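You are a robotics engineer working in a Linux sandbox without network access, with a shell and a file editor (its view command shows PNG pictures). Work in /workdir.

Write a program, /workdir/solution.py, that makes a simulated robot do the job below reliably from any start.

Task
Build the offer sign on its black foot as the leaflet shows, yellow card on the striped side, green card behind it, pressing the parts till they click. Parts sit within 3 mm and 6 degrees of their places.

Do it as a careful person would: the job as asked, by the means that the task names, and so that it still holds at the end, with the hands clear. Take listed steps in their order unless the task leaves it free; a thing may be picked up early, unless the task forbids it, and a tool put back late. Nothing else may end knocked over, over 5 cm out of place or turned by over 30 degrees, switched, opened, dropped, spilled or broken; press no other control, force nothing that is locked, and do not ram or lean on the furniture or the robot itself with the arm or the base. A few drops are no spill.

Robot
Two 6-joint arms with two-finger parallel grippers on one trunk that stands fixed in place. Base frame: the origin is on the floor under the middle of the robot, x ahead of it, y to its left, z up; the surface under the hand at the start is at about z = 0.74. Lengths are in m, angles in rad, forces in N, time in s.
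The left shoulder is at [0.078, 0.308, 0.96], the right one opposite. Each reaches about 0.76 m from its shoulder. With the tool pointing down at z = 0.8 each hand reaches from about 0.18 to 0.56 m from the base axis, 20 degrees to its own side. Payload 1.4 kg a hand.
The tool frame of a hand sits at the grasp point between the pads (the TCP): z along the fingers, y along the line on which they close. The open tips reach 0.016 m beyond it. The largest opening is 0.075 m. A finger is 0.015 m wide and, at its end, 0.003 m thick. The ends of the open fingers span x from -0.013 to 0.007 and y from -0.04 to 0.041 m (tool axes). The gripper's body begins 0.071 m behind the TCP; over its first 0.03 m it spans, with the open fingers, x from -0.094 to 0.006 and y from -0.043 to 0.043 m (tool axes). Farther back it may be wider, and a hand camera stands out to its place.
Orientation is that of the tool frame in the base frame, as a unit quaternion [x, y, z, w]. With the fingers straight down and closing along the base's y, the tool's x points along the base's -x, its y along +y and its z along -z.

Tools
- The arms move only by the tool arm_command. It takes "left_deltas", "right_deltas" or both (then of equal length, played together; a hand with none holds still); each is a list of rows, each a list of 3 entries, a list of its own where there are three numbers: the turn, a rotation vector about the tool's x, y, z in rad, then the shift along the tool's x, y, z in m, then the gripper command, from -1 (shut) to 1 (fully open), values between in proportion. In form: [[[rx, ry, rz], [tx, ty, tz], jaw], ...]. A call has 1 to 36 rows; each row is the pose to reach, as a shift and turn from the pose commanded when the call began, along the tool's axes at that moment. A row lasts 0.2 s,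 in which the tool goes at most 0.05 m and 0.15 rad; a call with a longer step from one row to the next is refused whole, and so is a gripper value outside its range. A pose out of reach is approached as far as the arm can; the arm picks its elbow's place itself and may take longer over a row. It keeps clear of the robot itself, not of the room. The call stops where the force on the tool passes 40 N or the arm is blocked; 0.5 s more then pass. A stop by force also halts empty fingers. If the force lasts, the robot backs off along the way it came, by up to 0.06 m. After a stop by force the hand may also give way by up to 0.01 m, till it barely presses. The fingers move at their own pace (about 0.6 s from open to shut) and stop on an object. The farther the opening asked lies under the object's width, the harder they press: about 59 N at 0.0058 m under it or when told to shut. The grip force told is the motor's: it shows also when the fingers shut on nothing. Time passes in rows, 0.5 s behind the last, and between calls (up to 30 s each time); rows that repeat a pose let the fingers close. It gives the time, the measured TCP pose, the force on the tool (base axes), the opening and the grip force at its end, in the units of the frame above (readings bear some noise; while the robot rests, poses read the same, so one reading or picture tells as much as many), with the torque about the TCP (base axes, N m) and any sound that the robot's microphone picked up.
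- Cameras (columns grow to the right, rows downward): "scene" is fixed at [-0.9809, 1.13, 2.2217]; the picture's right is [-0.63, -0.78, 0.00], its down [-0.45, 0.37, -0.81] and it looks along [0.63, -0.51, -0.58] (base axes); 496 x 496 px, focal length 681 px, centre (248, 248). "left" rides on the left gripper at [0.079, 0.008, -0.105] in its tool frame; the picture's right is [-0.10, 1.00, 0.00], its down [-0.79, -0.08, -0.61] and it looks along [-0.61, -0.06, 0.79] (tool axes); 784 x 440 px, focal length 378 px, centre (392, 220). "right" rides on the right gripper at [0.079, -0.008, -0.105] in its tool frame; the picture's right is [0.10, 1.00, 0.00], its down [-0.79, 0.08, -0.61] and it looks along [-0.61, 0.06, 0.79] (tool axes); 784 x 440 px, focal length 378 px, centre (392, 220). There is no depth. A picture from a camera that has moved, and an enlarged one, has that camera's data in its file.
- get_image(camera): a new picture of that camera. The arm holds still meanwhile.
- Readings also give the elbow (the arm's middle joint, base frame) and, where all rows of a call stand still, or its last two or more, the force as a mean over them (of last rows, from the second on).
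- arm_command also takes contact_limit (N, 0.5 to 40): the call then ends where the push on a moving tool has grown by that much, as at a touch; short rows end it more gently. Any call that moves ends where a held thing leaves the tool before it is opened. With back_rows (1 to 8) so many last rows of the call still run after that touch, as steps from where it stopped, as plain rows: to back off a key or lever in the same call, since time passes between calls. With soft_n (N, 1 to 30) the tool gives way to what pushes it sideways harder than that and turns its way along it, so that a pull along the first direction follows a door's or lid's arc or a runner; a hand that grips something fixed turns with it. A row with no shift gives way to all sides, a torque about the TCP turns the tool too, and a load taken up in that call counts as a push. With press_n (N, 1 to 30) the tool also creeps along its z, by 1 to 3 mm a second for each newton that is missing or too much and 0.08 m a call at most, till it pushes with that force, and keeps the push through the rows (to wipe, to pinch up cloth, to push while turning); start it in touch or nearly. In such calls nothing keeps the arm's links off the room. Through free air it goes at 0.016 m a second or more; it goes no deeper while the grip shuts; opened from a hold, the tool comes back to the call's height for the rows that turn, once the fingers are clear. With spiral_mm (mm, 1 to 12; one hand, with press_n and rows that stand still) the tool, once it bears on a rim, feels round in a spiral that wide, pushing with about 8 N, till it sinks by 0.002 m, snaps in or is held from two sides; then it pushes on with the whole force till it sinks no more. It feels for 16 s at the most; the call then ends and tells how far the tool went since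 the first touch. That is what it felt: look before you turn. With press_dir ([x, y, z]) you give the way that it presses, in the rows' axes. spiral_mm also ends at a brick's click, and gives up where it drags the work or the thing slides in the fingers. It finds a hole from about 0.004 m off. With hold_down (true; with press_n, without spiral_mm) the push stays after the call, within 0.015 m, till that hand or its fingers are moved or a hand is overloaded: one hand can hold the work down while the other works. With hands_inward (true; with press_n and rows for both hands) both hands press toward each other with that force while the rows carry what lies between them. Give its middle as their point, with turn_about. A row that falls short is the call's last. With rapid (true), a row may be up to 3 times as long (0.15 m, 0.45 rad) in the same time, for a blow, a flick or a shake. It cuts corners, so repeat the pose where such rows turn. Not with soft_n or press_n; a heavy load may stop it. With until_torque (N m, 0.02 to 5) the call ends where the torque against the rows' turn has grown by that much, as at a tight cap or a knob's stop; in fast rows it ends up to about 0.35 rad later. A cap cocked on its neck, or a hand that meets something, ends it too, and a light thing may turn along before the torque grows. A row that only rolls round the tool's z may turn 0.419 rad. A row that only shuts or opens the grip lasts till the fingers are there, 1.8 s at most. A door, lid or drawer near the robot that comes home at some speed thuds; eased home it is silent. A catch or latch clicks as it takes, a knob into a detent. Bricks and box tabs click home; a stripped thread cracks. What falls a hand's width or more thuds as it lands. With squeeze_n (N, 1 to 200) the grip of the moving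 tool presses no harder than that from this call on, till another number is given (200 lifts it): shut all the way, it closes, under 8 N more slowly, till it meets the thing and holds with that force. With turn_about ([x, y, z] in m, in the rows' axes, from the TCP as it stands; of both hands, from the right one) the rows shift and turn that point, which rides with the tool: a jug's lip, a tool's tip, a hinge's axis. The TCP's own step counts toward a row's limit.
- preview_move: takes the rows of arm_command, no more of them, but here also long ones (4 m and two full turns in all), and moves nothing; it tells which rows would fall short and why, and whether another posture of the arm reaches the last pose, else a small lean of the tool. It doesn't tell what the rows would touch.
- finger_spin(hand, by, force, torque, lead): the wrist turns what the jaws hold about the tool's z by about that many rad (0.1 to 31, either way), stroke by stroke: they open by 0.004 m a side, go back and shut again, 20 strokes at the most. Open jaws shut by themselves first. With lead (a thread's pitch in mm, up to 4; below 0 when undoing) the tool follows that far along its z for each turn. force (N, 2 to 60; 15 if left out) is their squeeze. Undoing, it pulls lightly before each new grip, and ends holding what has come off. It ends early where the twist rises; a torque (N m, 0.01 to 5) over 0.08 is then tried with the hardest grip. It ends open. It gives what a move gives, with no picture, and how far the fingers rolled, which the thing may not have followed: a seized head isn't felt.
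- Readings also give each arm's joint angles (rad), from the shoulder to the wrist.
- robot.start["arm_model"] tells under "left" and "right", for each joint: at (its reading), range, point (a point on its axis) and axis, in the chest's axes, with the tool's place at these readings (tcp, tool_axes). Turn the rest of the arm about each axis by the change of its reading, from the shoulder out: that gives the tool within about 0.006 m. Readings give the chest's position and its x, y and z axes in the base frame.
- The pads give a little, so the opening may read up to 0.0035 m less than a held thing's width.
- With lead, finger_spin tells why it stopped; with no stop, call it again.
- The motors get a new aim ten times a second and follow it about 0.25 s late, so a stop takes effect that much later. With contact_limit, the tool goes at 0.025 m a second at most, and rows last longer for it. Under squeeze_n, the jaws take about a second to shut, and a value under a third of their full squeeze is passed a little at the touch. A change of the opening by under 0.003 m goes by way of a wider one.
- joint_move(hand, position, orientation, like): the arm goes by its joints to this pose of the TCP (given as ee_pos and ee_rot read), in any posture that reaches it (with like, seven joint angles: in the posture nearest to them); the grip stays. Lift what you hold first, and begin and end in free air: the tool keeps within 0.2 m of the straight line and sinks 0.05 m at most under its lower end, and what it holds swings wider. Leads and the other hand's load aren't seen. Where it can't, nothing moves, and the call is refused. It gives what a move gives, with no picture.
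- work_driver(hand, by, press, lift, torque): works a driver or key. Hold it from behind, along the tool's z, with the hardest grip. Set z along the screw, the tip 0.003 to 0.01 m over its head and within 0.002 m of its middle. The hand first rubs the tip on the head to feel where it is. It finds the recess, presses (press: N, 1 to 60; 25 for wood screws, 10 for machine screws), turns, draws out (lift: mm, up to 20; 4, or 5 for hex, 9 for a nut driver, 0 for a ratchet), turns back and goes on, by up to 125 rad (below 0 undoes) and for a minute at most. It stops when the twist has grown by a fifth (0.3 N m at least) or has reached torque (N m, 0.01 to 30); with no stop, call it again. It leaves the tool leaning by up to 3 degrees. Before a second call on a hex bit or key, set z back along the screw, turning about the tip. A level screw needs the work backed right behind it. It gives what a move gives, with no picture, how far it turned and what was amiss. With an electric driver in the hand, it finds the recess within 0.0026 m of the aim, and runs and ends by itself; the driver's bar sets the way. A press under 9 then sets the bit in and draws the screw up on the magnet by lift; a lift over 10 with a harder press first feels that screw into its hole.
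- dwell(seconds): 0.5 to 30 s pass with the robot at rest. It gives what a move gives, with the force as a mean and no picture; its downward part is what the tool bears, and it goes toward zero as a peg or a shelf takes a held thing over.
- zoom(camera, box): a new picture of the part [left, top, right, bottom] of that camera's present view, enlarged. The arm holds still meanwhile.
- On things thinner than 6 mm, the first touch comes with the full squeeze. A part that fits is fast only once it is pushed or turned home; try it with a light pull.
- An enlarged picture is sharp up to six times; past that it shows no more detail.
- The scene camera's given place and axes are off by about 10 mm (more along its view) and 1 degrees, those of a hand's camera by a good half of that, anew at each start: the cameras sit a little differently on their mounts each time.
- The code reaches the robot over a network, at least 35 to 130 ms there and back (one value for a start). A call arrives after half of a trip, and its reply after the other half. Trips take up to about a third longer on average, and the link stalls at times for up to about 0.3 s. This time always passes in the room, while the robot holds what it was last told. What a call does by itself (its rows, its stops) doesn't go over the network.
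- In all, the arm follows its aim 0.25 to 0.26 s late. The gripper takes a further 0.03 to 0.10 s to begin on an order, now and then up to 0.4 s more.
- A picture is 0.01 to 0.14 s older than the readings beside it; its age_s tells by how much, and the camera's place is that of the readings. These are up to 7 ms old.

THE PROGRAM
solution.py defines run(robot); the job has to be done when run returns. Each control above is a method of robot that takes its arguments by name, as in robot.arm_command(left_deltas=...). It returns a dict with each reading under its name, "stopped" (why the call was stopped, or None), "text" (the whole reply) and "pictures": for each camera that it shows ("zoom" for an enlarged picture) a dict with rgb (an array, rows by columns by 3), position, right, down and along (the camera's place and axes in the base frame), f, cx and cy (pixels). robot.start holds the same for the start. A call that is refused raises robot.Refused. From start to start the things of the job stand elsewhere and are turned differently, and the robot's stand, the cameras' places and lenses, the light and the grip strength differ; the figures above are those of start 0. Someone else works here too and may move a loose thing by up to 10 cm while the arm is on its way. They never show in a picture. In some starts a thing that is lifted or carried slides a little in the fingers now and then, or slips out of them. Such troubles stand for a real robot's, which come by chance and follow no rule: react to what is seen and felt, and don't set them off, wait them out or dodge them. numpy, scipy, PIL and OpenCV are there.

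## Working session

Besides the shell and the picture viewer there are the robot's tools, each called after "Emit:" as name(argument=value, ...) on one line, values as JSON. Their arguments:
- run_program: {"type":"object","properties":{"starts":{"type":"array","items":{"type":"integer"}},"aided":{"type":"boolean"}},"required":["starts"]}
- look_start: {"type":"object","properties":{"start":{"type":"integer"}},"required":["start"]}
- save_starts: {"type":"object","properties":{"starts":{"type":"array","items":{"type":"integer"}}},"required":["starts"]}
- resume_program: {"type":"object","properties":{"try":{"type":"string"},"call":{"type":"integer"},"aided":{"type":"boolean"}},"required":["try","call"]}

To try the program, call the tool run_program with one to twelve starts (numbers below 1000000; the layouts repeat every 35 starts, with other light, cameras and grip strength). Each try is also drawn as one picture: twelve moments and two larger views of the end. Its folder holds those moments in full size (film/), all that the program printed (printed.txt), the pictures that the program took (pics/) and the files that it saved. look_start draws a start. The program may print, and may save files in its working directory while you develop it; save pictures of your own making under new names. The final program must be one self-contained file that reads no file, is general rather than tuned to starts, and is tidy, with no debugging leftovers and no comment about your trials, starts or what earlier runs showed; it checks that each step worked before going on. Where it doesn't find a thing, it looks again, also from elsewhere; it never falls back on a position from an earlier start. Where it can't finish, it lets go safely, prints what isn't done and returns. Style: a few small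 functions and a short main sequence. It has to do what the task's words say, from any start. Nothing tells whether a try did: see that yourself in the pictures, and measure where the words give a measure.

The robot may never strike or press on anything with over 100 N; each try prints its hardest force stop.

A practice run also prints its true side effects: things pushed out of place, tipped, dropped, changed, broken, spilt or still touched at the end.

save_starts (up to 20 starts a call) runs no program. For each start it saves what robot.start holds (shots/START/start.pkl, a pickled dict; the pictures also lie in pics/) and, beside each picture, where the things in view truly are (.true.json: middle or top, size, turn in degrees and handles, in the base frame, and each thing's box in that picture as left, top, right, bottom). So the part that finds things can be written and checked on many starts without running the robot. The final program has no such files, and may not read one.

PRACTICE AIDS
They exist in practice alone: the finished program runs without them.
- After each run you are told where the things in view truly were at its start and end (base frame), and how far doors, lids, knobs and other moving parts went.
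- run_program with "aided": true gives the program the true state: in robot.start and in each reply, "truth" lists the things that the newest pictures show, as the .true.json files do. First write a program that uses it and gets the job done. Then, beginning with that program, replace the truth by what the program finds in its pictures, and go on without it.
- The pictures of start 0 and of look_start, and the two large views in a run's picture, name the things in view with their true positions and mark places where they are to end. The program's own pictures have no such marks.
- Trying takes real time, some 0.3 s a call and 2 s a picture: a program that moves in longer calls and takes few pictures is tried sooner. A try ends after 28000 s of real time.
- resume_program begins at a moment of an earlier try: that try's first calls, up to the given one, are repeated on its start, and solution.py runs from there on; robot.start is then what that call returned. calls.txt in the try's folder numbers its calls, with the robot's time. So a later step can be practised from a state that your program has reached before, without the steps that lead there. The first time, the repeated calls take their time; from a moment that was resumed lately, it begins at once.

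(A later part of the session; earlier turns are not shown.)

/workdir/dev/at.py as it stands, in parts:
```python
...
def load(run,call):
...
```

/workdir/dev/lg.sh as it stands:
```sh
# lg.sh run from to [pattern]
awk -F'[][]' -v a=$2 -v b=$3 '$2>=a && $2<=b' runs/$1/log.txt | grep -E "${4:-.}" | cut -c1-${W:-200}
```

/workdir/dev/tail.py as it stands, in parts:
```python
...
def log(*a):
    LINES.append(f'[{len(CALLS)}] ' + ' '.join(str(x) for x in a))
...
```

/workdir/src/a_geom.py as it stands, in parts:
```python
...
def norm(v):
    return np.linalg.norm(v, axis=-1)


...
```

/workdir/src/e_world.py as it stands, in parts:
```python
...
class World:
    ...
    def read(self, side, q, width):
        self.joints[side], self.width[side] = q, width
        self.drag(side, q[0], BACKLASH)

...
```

```bash
cd /workdir; cat src/f_rig.py; cat src/h_plan.py
```

```text
# ---------------------------------------------------------------- arms and cameras

OPEN = 0.075
FOOT_WEIGHT = 8.5
GOOD_FIT = 0.52
STRETCHED = 0.75
HOME = {side: solve_arm(side, pointing((0.25, s * 0.44, 1.03), -s * 45 * DEG, 15 * DEG)) for side, s in zip(SIDES, (1, -1))}


def tool_reading(reply, side):
    return pose(reply[side + '_ee_pos'], Rotation.from_quat(reply[side + '_ee_rot']).as_rotvec())


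def merit(fits):
    return np.average([fit.score for fit in fits], weights=[fit.share + 0.01 for fit in fits])


class Rig:
    """The robot's arms and hand cameras, and what they have found out."""

    def __init__(self, robot):
        self.robot, self.world, self.snaps, self.catches = robot, World(), 0, 0
        self.room = [(TABLE_TOP, np.eye(4)), (TRUNK, np.eye(4))]
        self.note(robot.start)
        self.aim, self.jaw = dict(self.world.joints), dict.fromkeys(SIDES, OPEN)
        self.axial = dict.fromkeys(SIDES, False)
        self.lens, self.views, self.tried, self.strokes, self.holding, self.last_seen = {}, [], [], [], None, {}
        for side in SIDES:
            data = robot.start['pictures'][side]
            self.lens[side] = Picture(side, data)
            self.world.put(side + ' camera', side, inv(tool_reading(robot.start, side)) @ camera_pose(data), spread(4, 4, 7, 0.6, 0.6, 0.6))
            self.world.put('fingers', side, np.eye(4), spread(0.2, 0.2, 0.2, 0.1, 0.1, 0.1))
            self.measure([self.lens[side]], 'fingers')
        self.world.forget('fingers')

    def note(self, reply):
        for side in SIDES:
            self.world.read(side, solve_arm(side, tool_reading(reply, side)), reply[side + '_gripper_width'])
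        self.postures = {side: reply[side + '_joint angles'] for side in SIDES}
        return self.listen(reply)

    def listen(self, reply):
        """Counts the snaps, and the catches that are shut: one snaps as it takes and pops as it lets go."""
        snaps, pops = (sum(map(reply['text'].count, sounds)) for sounds in (('snap', 'click'), ('pop',)))
        self.snaps += snaps
        self.catches += snaps - pops
        return reply

    def drive(self, side, path, pace=0.04, hold=0):
        """Plays a path of commanded joint angles, at most pace a row. A stretched arm gets more time to come to rest."""
        rows = []
        for a, b in zip([self.aim[side]] + path, path):
            poses = [links(side, q)[-1] for q in np.linspace(a, b, 9)]
            length, angle = 8 * np.max([gap(*pair) for pair in zip(poses, poses[1:])], 0)
            rows += list(np.linspace(a, b, int(1.05 * max(length / pace, angle / 0.13)) + 2)[1:])
        rows += rows[-1:] * (hold + 5 * (rows[-1][2] < STRETCHED))
        for k in range(0, len(rows), 36):
            back, jaw = inv(links(side, self.aim[side])[-1]), float(2 * self.jaw[side] / OPEN - 1)
            twists = [to_twist(back @ links(side, q)[-1]).tolist() for q in rows[k:k + 36]]
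            self.world.stir(side, rows[k:k + 36])
            reply = self.note(self.robot.arm_command(**{side + '_deltas': [[x[3:], x[:3], jaw] for x in twists]}))
            self.aim[side] = rows[k:k + 36][-1]
            if reply['stopped'] or 'out of reach' in reply['text']:
                if 'left the tool' in reply['text'] and self.held(side):
                    self.lose(self.held(side))
                for hand in SIDES:
                    self.aim_anew(hand)
                raise Trouble(f'the {side} arm was stopped: {reply["stopped"] or "out of reach"}')

    def aim_anew(self, side):
        """Commands the pose that the hand has, since the robot may change a command by an unknown amount, as at a stop."""
        self.aim[side] = self.bearing(side, self.world.joints[side])
        T = links(side, self.aim[side])[-1]
        turn = Rotation.from_matrix(T[:3, :3]).as_quat()
        with contextlib.suppress(self.robot.Refused):
            self.note(self.robot.joint_move(hand=side, position=T[:3, 3].tolist(), orientation=turn.tolist(), like=self.postures[side]))

    def lag(self, side):
        """How far the wrist is from where its command should bring it."""
        return gap(links(side, self.aim[side])[3], links(side, self.bearing(side, self.world.joints[side]))[3])[0]

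    def pushing(self, side, q, force, point=None):
        """The command under which the soft arm stays at q while its tool pushes upward with this force."""
        frames = links(side, q)
        return q + joint_torques(frames, force * UP, frames[-1, :3, 3] if point is None else point) / STIFFNESS

    def bearing(self, side, q):
        """The command under which the arm stays at q with its load."""
        return self.pushing(side, q, FOOT_WEIGHT) if self.held(side) == 'foot' else q

    def joints_for(self, side, T):
        q = self.world.joints_for(side, T).clip(JOINT_LOW, JOINT_HIGH)
        if gap(self.world.true_links(side, q)[-1], T)[0] > 0.008:
            raise Trouble(f'the {side} arm cannot reach there')
        return self.bearing(side, q)

    def glide(self, side, goal, pace=0.015):
        """Moves the tool along a straight line."""
        start = self.world.where(side)
        step = to_twist(inv(start) @ goal)
        shares = np.linspace(0, 1, int(norm(step[:3]) / 0.03) + 2)[1:]
        self.drive(side, [self.joints_for(side, start @ from_twist(step * s)) for s in shares], pace, hold=1)

    def settle(self, name, goal, within):
        """Corrects the command until the hand, or the part in it, is at the goal in spite of the joints' friction."""
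        world, side = self.world, self.world.carrier(name)
        for k in range(9):
            now = world.where(name)
            q = world.joints_for(side, goal @ inv(now) @ world.where(side))
            miss = now[:3, 3] - goal[:3, 3]
            log('    settle', (miss / MM).round(2), round(gap(now, goal)[1] / DEG, 2))  #D
            if max(norm(miss * (1, 1, 0.35)), 0.06 * gap(now, goal)[1]) < within * (1 + k / 8):
                break
            if self.lag(side) > 0.012:
                raise Trouble(f'the {side} arm is up against something')
            self.drive(side, [(self.aim[side] + 0.7 * (q - world.joints[side])).clip(JOINT_LOW, JOINT_HIGH)], 0.01)

    def grip(self, side, width):
        if width != self.jaw[side]:
            self.jaw[side] = width
            self.drive(side, [self.aim[side]], hold=3)

    def held(self, side):
        return next((name for name in PARTS if self.world.base.get(name) == side), None)

    def lose(self, name):
        self.last_seen.update({thing: T for thing, T in self.world.scene().items() if name in self.world.stack(thing)})
        self.world.forget(name)

    def obstacles(self):
        """The room, and the sign and the block at their last known places while they are being looked for."""
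        lost = [root for root in ('foot', 'block') if root not in self.world.base]
        return self.room + placed({name: T for name, T in self.last_seen.items() if self.world.stack(name)[0] in lost})

    def travel(self, side, goal, pace=0.04):
        """Goes to these joint angles along a path that keeps clear of all that is known."""
        if abs(goal - self.world.joints[side]).max() > 0.02:
            if not (path := find_path(self, side, goal)):
                raise Trouble(f'no free way for the {side} arm')
            self.drive(side, [self.bearing(side, q) for q in path], pace, hold=3)
            if self.lag(side) > 0.009:
                log('NOTE aimed anew', side, round(self.lag(side) / MM, 1))  #D
                self.aim_anew(side)

    def shoot(self, side, points=None):
        """A picture from that hand, enlarged round these points if there are any."""
        lens = self.lens[side]
        at = np.array([(0, 0), lens.size]) if points is None else lens.pixels(apply(inv(self.world.where(side + ' camera')), points)).clip(0, lens.size)
        half = lens.size / 2 * np.clip(((np.ptp(at, axis=0) + 14) / lens.size).max(), 1 / 6, 1)
        middle = ((at.min(0) + at.max(0)) / 2).clip(half, lens.size - half)
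        if half[0] < 0.42 * lens.size[0]:
            data = self.listen(self.robot.zoom(camera=side, box=[round(v) for v in np.r_[middle - half, middle + half]]))['pictures']['zoom']
        else:
            data = self.listen(self.robot.get_image(camera=side))['pictures'][side]
        return Picture(side, data)

    def screens(self, side, name):
        """What may hide the thing from that hand's camera, in the camera's frame and with a margin."""
        if name == 'fingers':
            return []
        world = self.world
        groups = ((placed(world.scene(name)), 0.0), (world.arm(side)[:3] + world.arm(OTHER[side]) + self.room[1:2], 1.2 * MM))
        back = inv(world.where(side + ' camera'))
        return [([(shape, back @ T) for shape, T in bodies], grow) for bodies, grow in groups]

    def fit(self, picture, name):
        T, doubt, _ = self.world.between(picture.side + ' camera', name)
        return locate(picture, SHAPES[name], T, doubt, self.screens(picture.side, name))

    def absorb(self, pictures, name):
        """Fits a thing to each picture in turn and learns from the fits that are good."""
        fits = []
        for picture in pictures:
            if fit := self.fit(picture, name):
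                show(self, picture, name, fit)  #D
                fit.good = fit.quality > GOOD_FIT and fit.surprise < 35
                fits.append(fit)
                if fit.good:
                    self.world.learn(picture.side + ' camera', name, fit)
        return fits

    def measure(self, pictures, name, slack=None):
        """True if the pictures show the thing, False if they do not, None if it would be out of their view.

        With slack it may have shifted by about that much.
        """
        state, before = vars(self.world), copy.deepcopy(vars(self.world))
        fits = self.absorb(pictures, name)
        if slack is not None and any(fit.share > 0.3 and (fit.quality < GOOD_FIT + 0.08 or fit.surprise > 22) for fit in fits):
            unshifted = dict(state)
            state.update(before)
            self.world.loosen(name, slack)
            wide = self.absorb([fit.outline.picture for fit in sorted(fits, key=lambda fit: -fit.share)], name)
            if any(fit.share > 0.3 and fit.quality > GOOD_FIT + 0.08 for fit in wide) and merit(wide) > merit(fits) + 0.06:
                log('  shifted', name)  #D
                fits = wide
            else:
                state.update(unshifted)
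        return any(fit.good for fit in fits) if fits else None


# ---------------------------------------------------------------- planning

JAW_ROOM = 0.022
ARM_ROOM = 0.015
WAY_IN = 0.055
# goal, turn: where the part can be set in this grip, if anywhere, and in which symmetric turn; axial: the hand comes along its fingers.
Grasp = collections.namedtuple('Grasp', 'cost name side grip width turn goal axial', defaults=(None, None, None, np.eye(4), None, False))


def shortened(path, is_free):
    for k in range(len(path) - 1, 0, -1):
        if k == 1 or is_free([path[0], path[k]]):
            return path[:1] + shortened(path[k:], is_free)
    return path


def explore(trees, is_free):
    """Grows two trees of branches, one from each end, by random steps of the joints; gives the way on which they meet, or None."""
    random = np.random.default_rng(0)
    for k in range(900):
        own, other = trees[k % 2], trees[1 - k % 2]
        branch = own[random.integers(len(own))]
        q = branch[-1] + random.normal(0, 0.2, 6)
        if room(q) > 0.1 and is_free([branch[-1], q]):
            own.append(branch + [q])
            link = min(other, key=lambda branch: norm(branch[-1] - q))
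            if is_free([q, link[-1]]):
                return shortened(link + own[-1][::-1] if k % 2 else own[-1] + link[::-1], is_free)


def find_path(rig, side, goal):
    """Joint angles to pass on the way to the goal, or None. Near its ends the path may come as close to things as they do."""
    world = rig.world
    start, scene = world.joints[side], world.scene()
    load = {name: inv(world.where(side)) @ scene.pop(name) for name in list(scene) if world.carrier(name) == side}
    things, robot = placed(scene) + rig.obstacles(), world.arm(OTHER[side])

    def probe(q):
        bodies = world.arm(side, q)
        tool = bodies[2][1]
        bodies += placed({name: tool @ T for name, T in load.items()})
        return min(clearance(bodies, things), clearance(bodies, robot, 0.04) - ARM_ROOM), tool

    def is_free(path, slack):
        for a, b in zip(path, path[1:]):
            for q in np.linspace(a, b, int(abs(b - a) @ (30, 30, 20, 16, 14, 7)) + 3)[1:]:
                free, tool = probe(q)
                if room(q) < -0.1 or free + slack < min([0.02] + [least - 0.002 + 0.2 * gap(tool, end)[0] for least, end in ends]):
                    return False
        return True

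    def lifted(height):
        return [world.joints_for(side, raised(T, max(0.0, height - T[2, 3]))).clip(JOINT_LOW + 0.05, JOINT_HIGH - 0.05) for _, T in ends]
    ends = [probe(start), probe(goal)]
    lifts = [lifted(z) for z in np.arange(min(T[2, 3] for _, T in ends) + 0.03, 1.16, 0.03)]
    paths = [[start, *via, goal] for via in [[]] + lifts + [[a, HOME[side], b] for a, b in lifts[::2]]]
    for slack in (0.0005, 0.003, 0.006) if ends[1][0] > -0.012 else ():
        fits = functools.partial(is_free, slack=slack)
        path = next(filter(fits, paths), None)
        if not path and slack > 0.001:
            path = explore([[[q]] + [[q, lift[k]] for lift in lifts[::2] if fits([q, lift[k]])] for k, q in enumerate((start, goal))], fits)
        if path:
            log('  path', side, slack, len(path) - 1, any(path is p for p in paths))  #D
            return path[1:]


def strain(world, side, tools):
    """How awkward these tool poses are for the arm's joints; infinite out of reach."""
    q = world.joints_for(side, tools)
    cost = 2 * np.exp(-room(q).clip(0) / 0.15) + (q[..., 4] / (55 * DEG)) ** 2 + 8 * np.exp(-((q[..., 2] - FOREARM_SKEW) / 0.3) ** 2)
    return np.where(room(q) > 0.04, cost, np.inf)


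def posture_cost(world, side, tools, lift):
    """The strain at these tool poses and over them; a tool that leans a little forward is best."""
    lean = np.arctan2(-tools[..., 2, 0], -tools[..., 2, 2])
    return ((lean - 25 * DEG) / (35 * DEG)) ** 2 + 40 * tools[..., 2, 1] ** 2 + strain(world, side, tools) + strain(world, side, raised(tools, lift))


def crowding_cost(rig, side, tool, width, bodies):
    """How near the arm comes to things with its tool there; infinite if it touches."""
    world = rig.world
    arm = world.arm(side, world.joints_for(side, tool), width)
    fingers, rest = clearance(arm[:2], bodies), clearance(arm[2:], bodies + rig.room) - 0.002
    if min(fingers, rest, clearance(arm[:2], rig.room) + 0.5 * MM) < 0.8 * MM:
        return np.inf
    guarded = [world.arm(side, world.joints_for(side, raised(tool, z)), OPEN, as_read=True) for z in (0, 0.04) if drawn_back(tool, 0.1)[0, 3] < 0.33]
< truncated lines 289-321 >
...e, name)).items():
        costs = costs + place_costs(rig, name, side, goal)
        for turn, k in zip(*np.unravel_index(np.argsort(costs, None), costs.shape)):
            if costs[turn, k] >= best.cost:
                break
            grip, width = part.grips.poses[k], part.grips.widths[k]
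            cost = costs[turn, k] + crowding_cost(rig, side, raised(goal, part.short) @ part.turns[turn] @ grip, width + 0.012, bodies)
            if cost < best.cost:
                best = Grasp(cost, name, side, grip, width, part.turns[turn], goal)
    return best


def plan_regrasp(rig, name):
    """The cheapest way to hold a part where it sits."""
    grips, picks = PARTS[name].grips, grip_costs(rig, rig.world.scene(), name)
    side = min(SIDES, key=lambda side: picks[side].min())
    k = np.argmin(picks[side])
    return Grasp(picks[side][k], name, side, grips.poses[k], grips.widths[k])


def seat_on(foot, name):
    part = PARTS[name]
    return foot if name == 'foot' else seat_on(foot, part.mate) @ part.seat


def free_spots(rig, scene, name):
    """Upright poses on the bare table with room round the part, and how crowded each is."""
    shape, others = SHAPES[name], placed({other: T for other, T in scene.items() if other != name})
    x, y = np.mgrid[0.15:0.7:0.005, -0.45:0.45:0.005]
    cells = np.stack([x, y, np.full_like(x, TABLE)], -1)
    points = cells.reshape(-1, 3)
    bare = cv2.medianBlur(open_table(rig, points).reshape(x.shape).astype(np.uint8), 5)
    free = cv2.distanceTransform(np.pad(bare, 1), cv2.DIST_L2, 3)[1:-1, 1:-1] * 0.005 + 0.01
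    for other, T in others:
        hull = cv2.convexHull(np.round((apply(T, other.corners)[:, 1::-1] - cells[0, 0, 1::-1]) / 0.005).astype(np.int32))
        free = np.minimum(free, cv2.distanceTransform(cv2.fillConvexPoly(np.ones_like(bare), hull, 0), cv2.DIST_L2, 3) * 0.005)
    spots = np.array([yawed(yaw * DEG, cell) for cell in cells[20:80:3, 30:150:3].reshape(-1, 3) for yaw in range(0, 360, 15)])
    (x0, y0, _), (x1, y1, _) = shape.corners.min(0), shape.corners.max(0)
    cover = np.array([(a, b, 0, 1) for a in np.linspace(x0, x1, 7) for b in np.linspace(y0, y1, 5)])
    at = np.round(((spots @ cover.T)[:, :2] - cells[0, 0, :2, None]) / 0.005).astype(int)
    least = free[at[:, 0].clip(0, x.shape[0] - 1), at[:, 1].clip(0, x.shape[1] - 1)].min(1)
    return spots[least > 0.022], 8 * np.exp(-least[least > 0.022] / 0.02)


def in_the_way(scene, name, goal):
    """Whether something stands in the straight, low way of the part to the goal."""
    start, others = raised(scene[name], 0.02), placed({other: T for other, T in scene.items() if other != name})
    step = to_twist(inv(scene[name]) @ goal)
    return clearance([(SHAPES[name], start @ from_twist(step * share)) for share in np.linspace(0.1, 0.9, 9)], others) < 0.015


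def plan_foot(rig):
    """A move of the foot to where all parts are easiest to set, or None if it may as well stay."""
    scene = rig.world.scene()
    picks = {name: grip_costs(rig, scene, name) for name in PARTS}
    spots, costs = free_spots(rig, scene, 'foot')
    costs += 8 * norm(spots[:, :2, 3] - scene['foot'][:2, 3]) + 15 * norm(spots[:, :2, 3] - (0.4, 0))
    shortlist = np.argsort(costs)[:1200]
    spots, costs = spots[shortlist], costs[shortlist]
    rough = costs.copy()
    for name in PARTS:
        by_hand = [(picks[name][side] + place_costs(rig, name, side, seat_on(spots, name))).min((1, 2)) for side in SIDES]
        rough += np.minimum(np.min(by_hand, 0), 200 if name == 'foot' else 25)

    def building_cost(foot):
        now, total = scene | {'foot': foot}, 0.0
        for name in STEPS:
            total += min(plan_grasp(rig, now, name, seat_on(foot, name)).cost, 25 if name in BEACONS else 60)
            now[name] = seat_on(foot, name)
            if name == 'frame':
                total += min(plan_grasp(rig, now, name, now[name]).cost, 60)
        return total
    best = (building_cost(scene['foot']) + 15 * norm(scene['foot'][:2, 3] - (0.4, 0)) - 3, None)
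    log('  foot stays', round(best[0], 1))  #D
    for _ in range(min(6, len(spots))):
        k = np.argmin(rough)
        move = plan_grasp(rig, scene, 'foot', spots[k], picks['foot'])
        total = costs[k] + move.cost + building_cost(spots[k]) + 12 * in_the_way(scene, 'foot', spots[k])
        log('  foot to', spots[k][:2, 3].round(3), round(np.arctan2(spots[k][1, 0], spots[k][0, 0]) / DEG), round(rough[k], 1), round(total, 1))  #D
        best = min(best, (total, move), key=lambda item: item[0])
        rough[(norm(spots[:, :3, 3] - spots[k, :3, 3]) < 0.04) & (spots[:, :3, 0] @ spots[k, :3, 0] > 0.9)] = np.inf
    return best[1]


def plan_shift(rig, name, seat):
    """A move of the part to a spot on the table from which it can be taken and set in one grip, or None."""
    scene, grips = rig.world.scene(), PARTS[name].grips
    picks, (spots, costs) = grip_costs(rig, scene, name), free_spots(rig, scene, name)
    shortlist = np.argsort(costs + 15 * norm(spots[:, :2, 3] - (0.4, 0)))[:1200]
    spots, costs, best = spots[shortlist], costs[shortlist], (40, None)
    there = [(picks[side] + place_costs(rig, name, side, spots)).min((1, 2)) for side in SIDES]
    onward = [(grips.costs + posture_cost(rig.world, side, spots[:, None] @ grips.poses, 0.03) + place_costs(rig, name, side, seat).min(0)).min(1) for side in SIDES]
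    for k in np.argsort(costs + np.min(there, 0) + np.min(onward, 0))[:36:3]:
        move = plan_grasp(rig, scene, name, spots[k], picks)
        if costs[k] + move.cost < best[0]:
            best = min(best, (costs[k] + move.cost + 2 * plan_grasp(rig, scene | {name: spots[k]}, name, seat).cost, move), key=lambda item: item[0])
    log('NOTE shift', round(best[0], 1), best[1] and best[1].goal[:2, 3].round(3))  #D
    return best[1]


def plan_meeting(rig, giver, seat):
    """Where the part in the giver's grasp is best handed over, and the other hand's grasp: one that can set it, if there is any."""
    world, name, part, side = rig.world, giver.name, PARTS[giver.name], OTHER[giver.side]
    random, scene = np.random.default_rng(len(rig.tried)), placed(world.scene(name))
    places = np.tile(np.eye(4), (12000, 1, 1))
    places[:, :3, :3] = Rotation.from_quat(random.normal(size=(len(places), 4))).as_matrix()
    places[:, :3, 3] = random.uniform((0.3, -0.2, 0.88), (0.52, 0.2, 1.15), (len(places), 3))
    places = places @ inv(giver.grip)
    giving = sum(strain(world, giver.side, drawn_back(places @ giver.grip, way)) for way in (0, WAY_IN))
    places, giving = places[giving < 6], giving[giving < 6]
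    setting = part.grips.costs + place_costs(rig, name, side, seat)
    options = [Grasp(setting[turn, k], name, side, part.grips.poses[k], part.grips.widths[k], part.turns[turn], seat, True)
               for k, turn in enumerate(setting.argmin(0)) if setting[turn, k] < 25]
    options += [Grasp(30 + cost, name, side, grip, width, axial=True) for grip, width, cost in zip(*vars(part.pinches).values())][::3]
    best = (np.inf, None, None)
    for taker in sorted(options, key=lambda grasp: grasp.cost):
        if taker.cost + 2 > best[0]:
            break
        costs = taker.cost + giving + sum(strain(world, side, drawn_back(places @ taker.grip, way)) for way in (0, WAY_IN))
        if taker.goal is not None:
            costs += crowding_cost(rig, side, raised(seat, part.short) @ taker.turn @ taker.grip, taker.width + 0.012, scene + placed({name: seat}))
        for k in np.argsort(costs)[:6]:
            if costs[k] < best[0]:
                best = min(best, (costs[k] + meeting_cost(rig, places[k], (giver, taker), scene), places[k], taker), key=lambda item: item[0])
    return best


def meeting_cost(rig, place, grasps, scene):
    """How near two arms that hold a part at this place come to each other and to things, also as either draws back."""
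    world, cost, part = rig.world, 0.0, placed({grasps[0].name: place})
    for ways in ((0, 0), (0, WAY_IN), (WAY_IN, 0)):
        stances = [(grasp.side, world.joints_for(grasp.side, drawn_back(place @ grasp.grip, way)), min(OPEN, grasp.width + JAW_ROOM)) for grasp, way in zip(grasps, ways)]
        first, second = (world.arm(*stance) for stance in stances)
        read = [world.arm(*stance, as_read=True) for stance in stances]
        least = min(clearance(first, second), clearance(*read), clearance(first + second + part, scene + rig.room) - 0.01,
                    clearance(read[0][:4] + read[1][:4], rig.room[1:2]) - 0.005, clearance(second[2:], part), 10 * clearance(second[:2], part))
        if least < 0.006:
            return np.inf
        cost += 6 * np.exp(-least / 0.008)
    return cost


def plan_pinch(rig, name, seat):
    """A way to pick the part up however it lies, such that the other hand can take it over."""
    world, scene, found = rig.world, rig.world.scene(), []
    grips = PARTS[name].pinches + PARTS[name].grips
    rises = (scene[name] @ grips.poses)[:, 2]
    lowest = rises[:, 3] + 0.016 * rises[:, 2] - 0.005 * abs(rises[:, 0]) - np.minimum(OPEN, grips.widths + JAW_ROOM) / 2 * abs(rises[:, 1])
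    short = (TABLE + 1.8 * MM - lowest).clip(0) / np.maximum(-rises[:, 2], 0.3)
    grips.poses[:, :3, 3] -= short[:, None] * grips.poses[:, :3, 2]
    bites = short < np.where(abs(rises[:, 1]) < 0.1, 0.014, 0.007 * (grips.widths < 0.07))
    for side in SIDES:
        costs = grips.costs + np.where(bites, 400 * short, np.inf) + sum(strain(world, side, drawn_back(scene[name] @ grips.poses, way)) for way in (0, 0.03))
        costs = pick_costs(rig, scene, name, side, grips, costs, (0, 0.04))
        for k in np.argsort(costs)[:6]:
            if costs[k] < np.inf:
                grasp = Grasp(costs[k], name, side, grips.poses[k], grips.widths[k], axial=True)
                found.append((costs[k] + plan_meeting(rig, grasp, seat)[0], grasp))
                log('  pinch', side, k // 72, k % 72, round(costs[k], 1), round(found[-1][0], 1))  #D
                if found[-1][0] < costs[k] + 20:
                    break
    cost, grasp = min(found, key=lambda item: item[0], default=(np.inf, Grasp(np.inf, name)))
    return grasp._replace(cost=cost)


def drag_starts(name, T):
    """Where the fingertips may come down, which way they go from there, and at what cost.

    They press on the part or, since a card that leans hardly follows that, push a card by its edge.
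    """
    core = apply(T, SHAPES[name].core)
    if name not in CARDS:
        asides = (-0.02, 0.02) if name == 'rail' else (0,)
        return [(core + aside * T[:3, 0], yawed(k * 15 * DEG)[:3, 0], 0) for aside in asides for k in range(24)]
    spokes = CARD_RIM @ T[:3, :3].T * (1, 1, 0)
    pulls = [(core + 0.7 * spoke, unit(spoke), 25 * norm(T[:2, 1])) for spoke in spokes]
    return pulls + [(core + spoke + 0.014 * unit(spoke), -unit(spoke), 0) for spoke in spokes]


def drag_line(name, T, start, way, others):
    """The way of the fingertips; with a card they go down to the table once they are clear of what it lay on."""
    def distance(points, bodies):
        return np.min([shape.distance(apply(inv(place), points)) for shape, place in bodies], 0)
    plumb = start * (1, 1, 0) + np.outer(np.linspace(TABLE + 0.09, TABLE, 181), UP)
    landed = (distance(plumb, [(SHAPES[name], T)]) < 0) | (distance(plumb, others + [(TABLE_TOP, np.eye(4))]) < 0.002)
    line = plumb[np.argmax(landed)] + np.outer(np.linspace(0, 1, 5), way)
    low = line * (1, 1, 0) + (TABLE + 0.002) * UP
    return np.vstack([line[0], np.where((distance(low, others)[:, None] > 0.015) & (name in CARDS), low, line)[1:]])


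def plan_drag(rig, name):
    """A hand, and the stroke in which its shut fingertips drag the part clear of things and into easy reach; None if there is none."""
    world, shape, T = rig.world, SHAPES[name], rig.world.where(name)
    others, grounded = placed(world.scene(name)), raised(T, TABLE + 0.005 - apply(T, shape.corners)[:, 2].min())
    lines, best = [], (np.inf, None)
    for (start, direction, cost), length in itertools.product(drag_starts(name, T), (0.04, 0.07, 0.1)):
        way = length * direction
        if open_table(rig, ((apply(T, shape.corners) + 1.2 * way) * (1, 1, 0) + TABLE * UP)).all():
            line = drag_line(name, T, start, way + 0.014 * direction * (name in CARDS), others)
            squeeze = clearance([(shape, pose(way * share + 3 * MM * UP) @ T) for share in (0.3, 0.6, 1)], others, 0.0)
            cost += 8 * np.exp(-clearance([(shape, pose(way) @ grounded)], others) / 0.02) - 8000 * squeeze + 30 * norm((T[:3, 3] + way)[:2] - (0.36, 0))
            lines.append((cost + 6 * sum(norm(line - earlier)[:3].max() < 0.02 for earlier in rig.strokes), line))
    for (cost, line), side, yaw, tilt in itertools.product(sorted(lines, key=lambda item: item[0])[:48], SIDES, range(-160, 180, 20), (0, 20, 35, 48)):
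        stroke = np.array([drawn_back(pointing(tip, yaw * DEG, tilt * DEG), 0.016) for tip in line])
        if cost < best[0] and (cost := cost + strain(world, side, np.r_[stroke[::4], raised(stroke[:1], 0.04)]).sum()) < best[0]:
            best = min(best, (cost + sum(crowding_cost(rig, side, tool, 0.0, others) for tool in stroke[::2]), (side, stroke)), key=lambda item: item[0])
    log('NOTE drag', round(best[0], 1), best[1] and (best[1][0], best[1][1][::4, :3, 3].round(3).tolist(), best[1][1][0, :3, 2].round(2)))  #D
    return best[1]


def plan_watch(rig, side, points, across):
    """Joint angles from which that hand's camera sees these points well, across that direction."""
    world, target = rig.world, points.mean(0)
    mount, scene = world.local[side + ' camera'], placed(world.scene())
    others = world.arm(OTHER[side])
    views = []
    for yaw, dip, off, distance in itertools.product(range(-180, 180, 12), (18, 27, 36), (21, 42), (0.27, 0.32, 0.38, 0.45)):
        T = pointing((0, 0, 0), yaw * DEG, (90 - dip - off) * DEG)
        sight = apply(T, (-np.sin(off * DEG), 0, np.cos(off * DEG)))
        T[:3, 3] = target - distance * sight - apply(T, mount[:3, 3])
        cost = 8 * distance + abs(dip - 24) / 20 + 4 * (unit(sight[:2]) @ unit(across[:2])) ** 2
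        views.append((cost, T))
    costs, tools = (np.array(column) for column in zip(*views))
    q = world.joints_for(side, tools)
    costs += np.where(room(q) > 0.08, 0.4 * norm(q - HOME[side]) + 2 * (q[:, 2] < STRETCHED), np.inf)
    best = (np.inf, HOME[side])
    for k in np.argsort(costs):
        if costs[k] >= best[0]:
            break
        arm = world.arm(side, q[k], OPEN)
        if clearance(arm, others, 0.05) > 0.045 and clearance(arm, scene + rig.room) > 0.028:
            eye = apply(arm[2][1], mount[:3, 3])
            cost = costs[k] + 8 * hidden(points + 0.015 * unit(eye - points), eye, arm[:3] + others + scene, 1 * MM).mean()
            if cost < best[0] and find_path(rig, side, q[k]):
                best = (cost, q[k])
    return best[1]
```

```bash
cd /workdir; sed -n 44,52p runs/060_start253/calls.txt | cut -c1-400; echo; sed -n 38,44p runs/060_start250/calls.txt | cut -c1-400; ls runs/060_start253; grep -n "blocked" runs/06*/log.txt | cut -c1-200; cat dev/at.py
```

```text
44 127.9 s arm_command
45 128.0 s zoom
46 129.7 s arm_command
47 133.7 s arm_command
48 134.5 s joint_move
49 135.3 s joint_move
50 135.3 s zoom
51 135.4 s zoom
52 141.2 s arm_command

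38 76.4 s arm_command
39 77.9 s arm_command
40 81.8 s arm_command
41 82.6 s joint_move
42 83.4 s joint_move
43 86.0 s arm_command
44 86.1 s zoom
calls.pkl
calls.txt
film
film.png
log.txt
pics
printed.txt
solution.py
runs/060_start250/log.txt:301:[40] TEXT stopped in row 14 (right hand): the arm was blocked; the commanded pose is now the measured one ['stops so far: 1', 'stopped in row 14 (right hand): the arm was
runs/060_start250/log.txt:302:[42] TROUBLE foot the right arm was stopped: stopped in row 14 (right hand): the arm was blocked; the commanded pose is now the measured one
runs/060_start253/log.txt:289:[47] TEXT stopped in row 15 (right hand): the arm was blocked; the commanded pose is now the measured one ['stops so far: 1', 'stopped in row 15 (right hand): the arm was
runs/060_start253/log.txt:290:[49] TROUBLE foot the right arm was stopped: stopped in row 15 (right hand): the arm was blocked; the commanded pose is now the measured one
"""at.py run call: pickles the rig's state at that call to /tmp/rig_<run>_<call>.pkl; load(run, call) gives (module dict, rig) on the current build"""
import sys,os,pickle,subprocess,numpy as np
def load(run,call):
    G={'KEEP':1,'__name__':'x'};exec(compile(open('/workdir/solution.py').read(),'solution.py','exec'),G)
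    f=f'/tmp/rig_{run}_{call}.pkl'
    if not os.path.exists(f):subprocess.run(['python3','/workdir/dev/at.py',run,str(call)])
    st=pickle.load(open(f,'rb'));rig=G['Rig'].__new__(G['Rig']);rig.world=G['World']();vars(rig.world).update(st.pop('world'))
    rig.room=[(G['TABLE_TOP'],np.eye(4)),(G['TRUNK'],np.eye(4)),(G['LEAFLET'],st.pop('leaflet'))]
    views=st.pop('views');rig.views=[]
    for p,m,q in views:
        P=G['Picture'].__new__(G['Picture']);vars(P).update(p);rig.views.append((P,m,q))
    rig.tried=[G['Grasp'](*t) for t in st.pop('tried')];h=st.pop('holding');rig.holding=h and G['Grasp'](*h);vars(rig).update(st)
    rig.world.swing={s:q[0] for s,q in rig.world.joints.items()}
    return G,rig
if __name__=='__main__':
    run,call=sys.argv[1:3];sys.argv=['x','/workdir/runs/'+run,call]
    exec(open('/workdir/dev/replay.py').read().split("open('/tmp/replay.txt'")[0])
    r=G['RIG']
    pickle.dump(dict(world=vars(r.world),aim=r.aim,jaw=r.jaw,axial=r.axial,catches=r.catches,leaflet=r.room[2][1],last_seen=r.last_seen,tried=[tuple(g) for g in r.tried],holding=r.holding and tuple(r.holding),
      views=[(vars(p),m,q) for p,m,q in r.views]),open(f'/tmp/rig_{run}_{call}.pkl','wb'))
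```

```bash
cd /workdir; grep -l "blocked" runs/05*/log.txt runs/04*/log.txt 2>/dev/null | wc -l;  grep -H "TROUBLE.*blocked" runs/05*/log.txt runs/04*/log.txt | cut -c1-170; W=600 sh dev/lg.sh 060_start253 46 49; W=400 sh dev/lg.sh 060_start253 20 37 'foot to|foot stays|STEP'
```

```text
3
runs/050_start61/log.txt:[360] TROUBLE rail the right arm was stopped: stopped in row 17 (right hand): the arm was blocked; the commanded pose is now the measured one
runs/050_start61/log.txt:[387] TROUBLE rail the right arm was stopped: stopped in row 17 (right hand): the arm was blocked; the commanded pose is now the measured one
runs/050_start61/log.txt:[418] TROUBLE rail the right arm was stopped: stopped in row 17 (right hand): the arm was blocked; the commanded pose is now the measured one
runs/050_start61/log.txt:[446] TROUBLE rail the right arm was stopped: stopped in row 17 (right hand): the arm was blocked; the commanded pose is now the measured one
runs/050_start61/log.txt:[473] TROUBLE rail the right arm was stopped: stopped in row 17 (right hand): the arm was blocked; the commanded pose is now the measured one
runs/050_start61/log.txt:[498] TROUBLE rail the right arm was stopped: stopped in row 17 (right hand): the arm was blocked; the commanded pose is now the measured one
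runs/045_start110/log.txt:[45] TROUBLE foot the left arm was stopped: stopped in row 36 (left hand): the arm was blocked; the commanded pose is now the measured one
runs/045_start110/log.txt:[55] TROUBLE foot the left arm was stopped: stopped in row 23 (left hand): the arm was blocked; the commanded pose is now the measured one
runs/045_start110/log.txt:[66] TROUBLE foot the left arm was stopped: stopped in row 22 (left hand): the arm was blocked; the commanded pose is now the measured one
runs/045_start128/log.txt:[58] TROUBLE arrow the right arm was stopped: stopped in row 2 (right hand): the arm was blocked; the commanded pose is now the measured one
[46] gripped foot 0.0299
[47] TEXT stopped in row 15 (right hand): the arm was blocked; the commanded pose is now the measured one ['stops so far: 1', 'stopped in row 15 (right hand): the arm was blocked; the commanded pose is now the measured one']
[49] TROUBLE foot the right arm was stopped: stopped in row 15 (right hand): the arm was blocked; the commanded pose is now the measured one
[20]   foot stays 34.1
[20]   foot to [0.265 0.135] -90 18.6 60.1
[20]   foot to [0.265 0.135] 90 19.2 60.7
[20]   foot to [ 0.4   -0.015] 75 19.2 37.1
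[20]   foot to [0.265 0.12 ] 180 19.2 51.2
[20]   foot to [0.4 0. ] -150 19.4 39.1
[20]   foot to [ 0.385 -0.045] -165 19.6 33.1
[20] STEP foot 3.0 right [0.    0.    0.032] 40
[35]   foot stays 54.8
[35]   foot to [ 0.4   -0.015] 75 21.3 inf
[35]   foot to [0.265 0.12 ] 180 21.3 inf
[35]   foot to [0.4 0. ] -150 21.5 55.3
[35]   foot to [ 0.385 -0.045] -165 21.8 37.4
[35]   foot to [ 0.34 -0.06] -165 22.7 41.1
[35]   foot to [ 0.37  -0.015] -120 22.8 65.7
[35] STEP foot 4.7 right [0.    0.    0.032] 45
```

```bash
cd /workdir; cat > /tmp/a.py <<'E'
import pickle,sys,numpy as np
np.set_printoptions(precision=4,suppress=True,linewidth=200)
for run,rng in (('060_start253',range(44,53)),('060_start250',range(37,44))):
    C=pickle.load(open(f'/workdir/runs/{run}/calls.pkl','rb'))
    print(run,type(C),len(C))
    for k in rng:
        c=C[k-1] if not isinstance(C,dict) else C[k]
        if k==rng[0]: print(type(c), [type(x) for x in c] if not isinstance(c,dict) else c.keys())
        name,args,rep=c[:3]
        if name in('zoom','get_image'): print(k,name); continue
        print(k,name, {a:(len(v),np.array(v[-1][0]),np.array(v[-1][1]),v[-1][2]) for a,v in args.items() if 'deltas' in a})
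        print('   ',rep['right_ee_pos'],rep['right_contact_force'],rep['right_joint angles'],rep['stopped'])
E
python3 /tmp/a.py; sed -n 1,40p dev/tail.py
```

```text
060_start253 <class 'tuple'> 2


# ---- development only
import pickle, time, traceback
np.set_printoptions(precision=3, suppress=True, linewidth=200)
CALLS, LINES, LAST, SHOWN = [], [], {}, []
def log(*a):
    LINES.append(f'[{len(CALLS)}] ' + ' '.join(str(x) for x in a))
def show(rig, picture, name, fit):
    log('    fit', picture.side[0], f'f{picture.f:.0f}', name, fit and f'q{fit.quality:.2f} sh{fit.share:.2f} n{fit.outline.count} su{fit.surprise:.0f} e{rig.world.joints[picture.side][2]:.2f}')
    if 'KEEP' in globals() and fit: SHOWN.append((len(CALLS), picture, name, fit.outline.pixels, fit.quality))
class Tap:
    def __init__(s, robot):
        s.r, s.start, s.Refused = robot, robot.start, robot.Refused
    def __getattr__(s, name):
        def call(**k):
            r = getattr(s.r, name)(**k)
            LAST.update(r)
            CALLS.append((name, k, {a: ({c: {x: y for x, y in p.items() if x != 'rgb'} for c, p in b.items()} if a == 'pictures' else b) for a, b in r.items()}))
            extra = [l for l in r['text'].split('\n') if not l.startswith(('time_s', 'left_', 'right_', 'chest', 'left joints', 'right joints'))]
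            if name == 'arm_command' and (extra or r['stopped']): log('TEXT', r['stopped'], extra)
            return r
        return call
real_run = run
def run(robot):
    t0 = time.process_time()
    try:
        real_run(Tap(robot))
    except Exception:
        log(traceback.format_exc()); print('CRASH', traceback.format_exc()[-300:])
    log('cpu', round(time.process_time() - t0))
    if 'KEEP' not in globals():
        open('log.txt', 'w').write('\n'.join(LINES) + '\n')
        pickle.dump((robot.start, CALLS), open('calls.pkl', 'wb'))Traceback (most recent call last):
  File "/tmp/a.py", line 7, in <module>
    c=C[k-1] if not isinstance(C,dict) else C[k]
      ~^^^^^
IndexError: tuple index out of range
```

```bash
cd /workdir; cat > /tmp/a.py <<'E'
import pickle,sys,numpy as np
np.set_printoptions(precision=4,suppress=True,linewidth=200)
for run,rng in (('060_start253',range(44,53)),('060_start250',range(37,44))):
    S,C=pickle.load(open(f'/workdir/runs/{run}/calls.pkl','rb'))
    print(run,len(C))
    for k in rng:
        name,args,rep=C[k-1]
        if name in('zoom','get_image'): print(k,name); continue
        print(k,name, {a:(len(v),np.array(v[-1][0]),np.array(v[-1][1]),v[-1][2]) for a,v in args.items() if 'deltas' in a})
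        print('   ',rep['right_ee_pos'],rep['right_contact_force'],rep['right_joint angles'],rep['stopped'])
E
python3 /tmp/a.py
```

```text
060_start253 506
44 arm_command {'right_deltas': (1, array([ 0.0023, -0.0015, -0.0002]), array([-0.0008, -0.0011, -0.0002]), 0.3866666666666667)}
    [0.5254, 0.0111, 0.7891] [-0.8, -0.2, 0.4] [0.597, 0.815, 0.0, 1.705, -0.255, 1.618, 0.091] None
45 zoom
46 arm_command {'right_deltas': (4, array([0., 0., 0.]), array([0., 0., 0.]), -1.0)}
    [0.5249, 0.0109, 0.7885] [0.0, 0.4, 0.3] [0.597, 0.815, 0.0, 1.709, -0.258, 1.618, 0.091] None
47 arm_command {'right_deltas': (15, array([-0.0203, -0.2294,  0.0139]), array([-0.0953,  0.0076, -0.0272]), -1.0)}
    [0.5163, 0.006, 0.7879] [-1.4, -1.2, 0.9] [0.597, 0.798, 0.0, 1.705, -0.183, 1.614, 0.089] stopped in row 15 (right hand): the arm was blocked; the commanded pose is now the measured one
48 joint_move {}
    [0.5163, 0.006, 0.7881] [-1.4, -0.6, -1.0] [0.597, 0.798, 0.0, 1.705, -0.183, 1.614, 0.089] None
49 joint_move {}
    [0.5186, 0.0056, 0.7915] [-2.0, -0.4, -9.0] [0.595, 0.792, 0.0, 1.703, -0.185, 1.616, 0.087] None
50 zoom
51 zoom
52 arm_command {'right_deltas': (21, array([0.2302, 0.7576, 0.2583]), array([-0.0083,  0.0024, -0.3812]), -1.0)}
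    [0.276, -0.1359, 1.0388] [-0.5, 0.7, -10.3] [0.637, -0.021, 0.0, 1.593, 1.36, 1.665, 0.452] None
060_start250 380
37 arm_command {'right_deltas': (1, array([-0.0024,  0.001 , -0.0001]), array([-0.0012,  0.0008, -0.0007]), 0.3866666666666667)}
    [0.5724, 0.0291, 0.7799] [-0.5, -1.3, -0.5] [0.639, 1.107, 0.0, 1.059, 0.302, 1.923, 0.394] None
38 arm_command {'right_deltas': (1, array([-0.0008, -0.0052, -0.001 ]), array([-0.0017,  0.0003, -0.0001]), 0.3866666666666667)}
    [0.574, 0.0298, 0.7807] [-5.3, -4.3, 1.0] [0.639, 1.108, 0.0, 1.058, 0.293, 1.925, 0.389] None
39 arm_command {'right_deltas': (4, array([0., 0., 0.]), array([0., 0., 0.]), -1.0)}
    [0.5739, 0.03, 0.7812] [-1.6, -1.0, -0.1] [0.641, 1.108, 0.0, 1.058, 0.295, 1.927, 0.391] None
40 arm_command {'right_deltas': (14, array([-0.0408, -0.1835,  0.0714]), array([-0.0842,  0.0115, -0.0407]), -1.0)}
    [0.5665, 0.0267, 0.7812] [-4.4, -1.6, 0.3] [0.637, 1.096, 0.0, 1.061, 0.34, 1.909, 0.398] stopped in row 14 (right hand): the arm was blocked; the commanded pose is now the measured one
41 joint_move {}
    [0.5666, 0.0267, 0.7814] [-2.3, -1.0, -1.1] [0.637, 1.096, 0.0, 1.061, 0.34, 1.909, 0.398] None
42 joint_move {}
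    [0.568, 0.0271, 0.7851] [-2.8, -3.2, -9.7] [0.639, 1.091, 0.0, 1.061, 0.339, 1.913, 0.4] None
43 arm_command {'right_deltas': (10, array([ 0.0005, -0.0111,  0.0027]), array([-0.0375,  0.0016, -0.0328]), -1.0)}
    [0.5651, 0.0239, 0.8184] [-0.6, -1.0, -9.9] [0.635, 1.042, 0.0, 1.009, 0.464, 1.911, 0.398] None
```

```bash
cd /workdir; cat > /tmp/a.py <<'E'
import pickle,sys,glob,re,os,numpy as np
np.set_printoptions(precision=4,suppress=True,linewidth=200)
out=[]
for d in sorted(glob.glob('/workdir/runs/0[456]*')):
    if not os.path.exists(d+'/log.txt') or not os.path.exists(d+'/calls.pkl'): continue
    L=open(d+'/log.txt').read()
    ks=[int(k) for k in re.findall(r'\[(\d+)\] gripped foot',L)]
    if not ks: continue
    S,C=pickle.load(open(d+'/calls.pkl','rb'))
    for k in ks:
        if k>=len(C): continue
        name,args,rep=C[k]
        if name!='arm_command': continue
        side=[a for a in args if 'deltas' in a][0].split('_')[0]
        rows=args[side+'_deltas']
        prev=C[k-1][2]
        mv=np.array(rep[side+'_ee_pos'])-prev[side+'_ee_pos']
        out.append((np.linalg.norm(rows[-1][1]),np.linalg.norm(rows[-1][0]),len(rows),d[-14:],mv.round(3),np.round(prev[side+'_ee_pos'],2),bool(rep['stopped'])))
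out.sort(key=lambda o:-o[0])
print(len(out))
for o in out[:24]: print(f'{o[0]:.3f} {o[1]:.3f}',*o[2:])
E
python3 /tmp/a.py
```

```text
101
0.099 0.231 15 s/060_start253 [-0.009 -0.005 -0.001] [0.52 0.01 0.79] True
0.098 0.211 15 s/055_start215 [-0.002 -0.003  0.009] [0.57 0.03 0.78] False
0.094 0.201 14 s/060_start250 [-0.007 -0.003  0.   ] [0.57 0.03 0.78] True
0.090 0.192 13 ns/052_start75 [-0.004  0.002  0.008] [0.58 0.02 0.78] False
0.090 0.183 13 ns/051_start55 [-0.005 -0.005  0.007] [ 0.58 -0.    0.77] False
0.088 0.181 13 ns/051_start21 [-0.004 -0.003  0.008] [0.56 0.03 0.77] False
0.088 0.183 13 ns/050_start56 [-0.004 -0.002  0.007] [0.56 0.03 0.77] False
0.087 0.186 13 ns/054_start91 [-0.005 -0.002  0.009] [0.56 0.03 0.77] False
0.087 0.208 13 s/055_start218 [-0.001 -0.002  0.013] [0.44 0.   0.79] False
0.087 0.192 13 ns/053_start93 [-0.004 -0.001  0.009] [ 0.58 -0.13  0.78] False
0.087 0.185 13 s/045_start110 [-0.005  0.003  0.008] [0.58 0.02 0.78] False
0.087 0.171 18 ns/053_start90 [-0.004 -0.005  0.009] [ 0.58 -0.    0.77] False
0.087 0.185 13 ns/051_start56 [-0.006 -0.004  0.008] [0.56 0.03 0.77] False
0.086 0.188 13 ns/049_start58 [-0.004 -0.002  0.011] [ 0.58 -0.13  0.78] False
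0.085 0.169 18 ns/051_start20 [-0.005 -0.004  0.009] [ 0.58 -0.    0.77] False
0.085 0.173 18 ns/050_start55 [-0.005 -0.004  0.006] [ 0.58 -0.    0.77] False
0.080 0.164 12 ns/053_start97 [-0.003 -0.002  0.006] [ 0.59 -0.06  0.77] False
0.080 0.153 12 ns/050_start62 [-0.003 -0.002  0.009] [ 0.59 -0.06  0.77] False
0.080 0.181 12 s/047_start138 [-0.004 -0.003  0.011] [0.39 0.06 0.77] False
0.079 0.156 12 s/059_start237 [-0.002 -0.003  0.01 ] [ 0.59 -0.06  0.77] False
0.079 0.172 12 s/059_start233 [-0.002 -0.001  0.009] [ 0.58 -0.13  0.77] False
0.078 0.186 12 s/054_start103 [-0.003 -0.004  0.013] [0.39 0.06 0.77] False
0.077 0.154 12 s/047_start110 [-0.002 -0.003  0.01 ] [ 0.55 -0.06  0.78] False
0.076 0.172 12 ns/053_start95 [-0.003 -0.002  0.012] [ 0.5  -0.11  0.77] False
```

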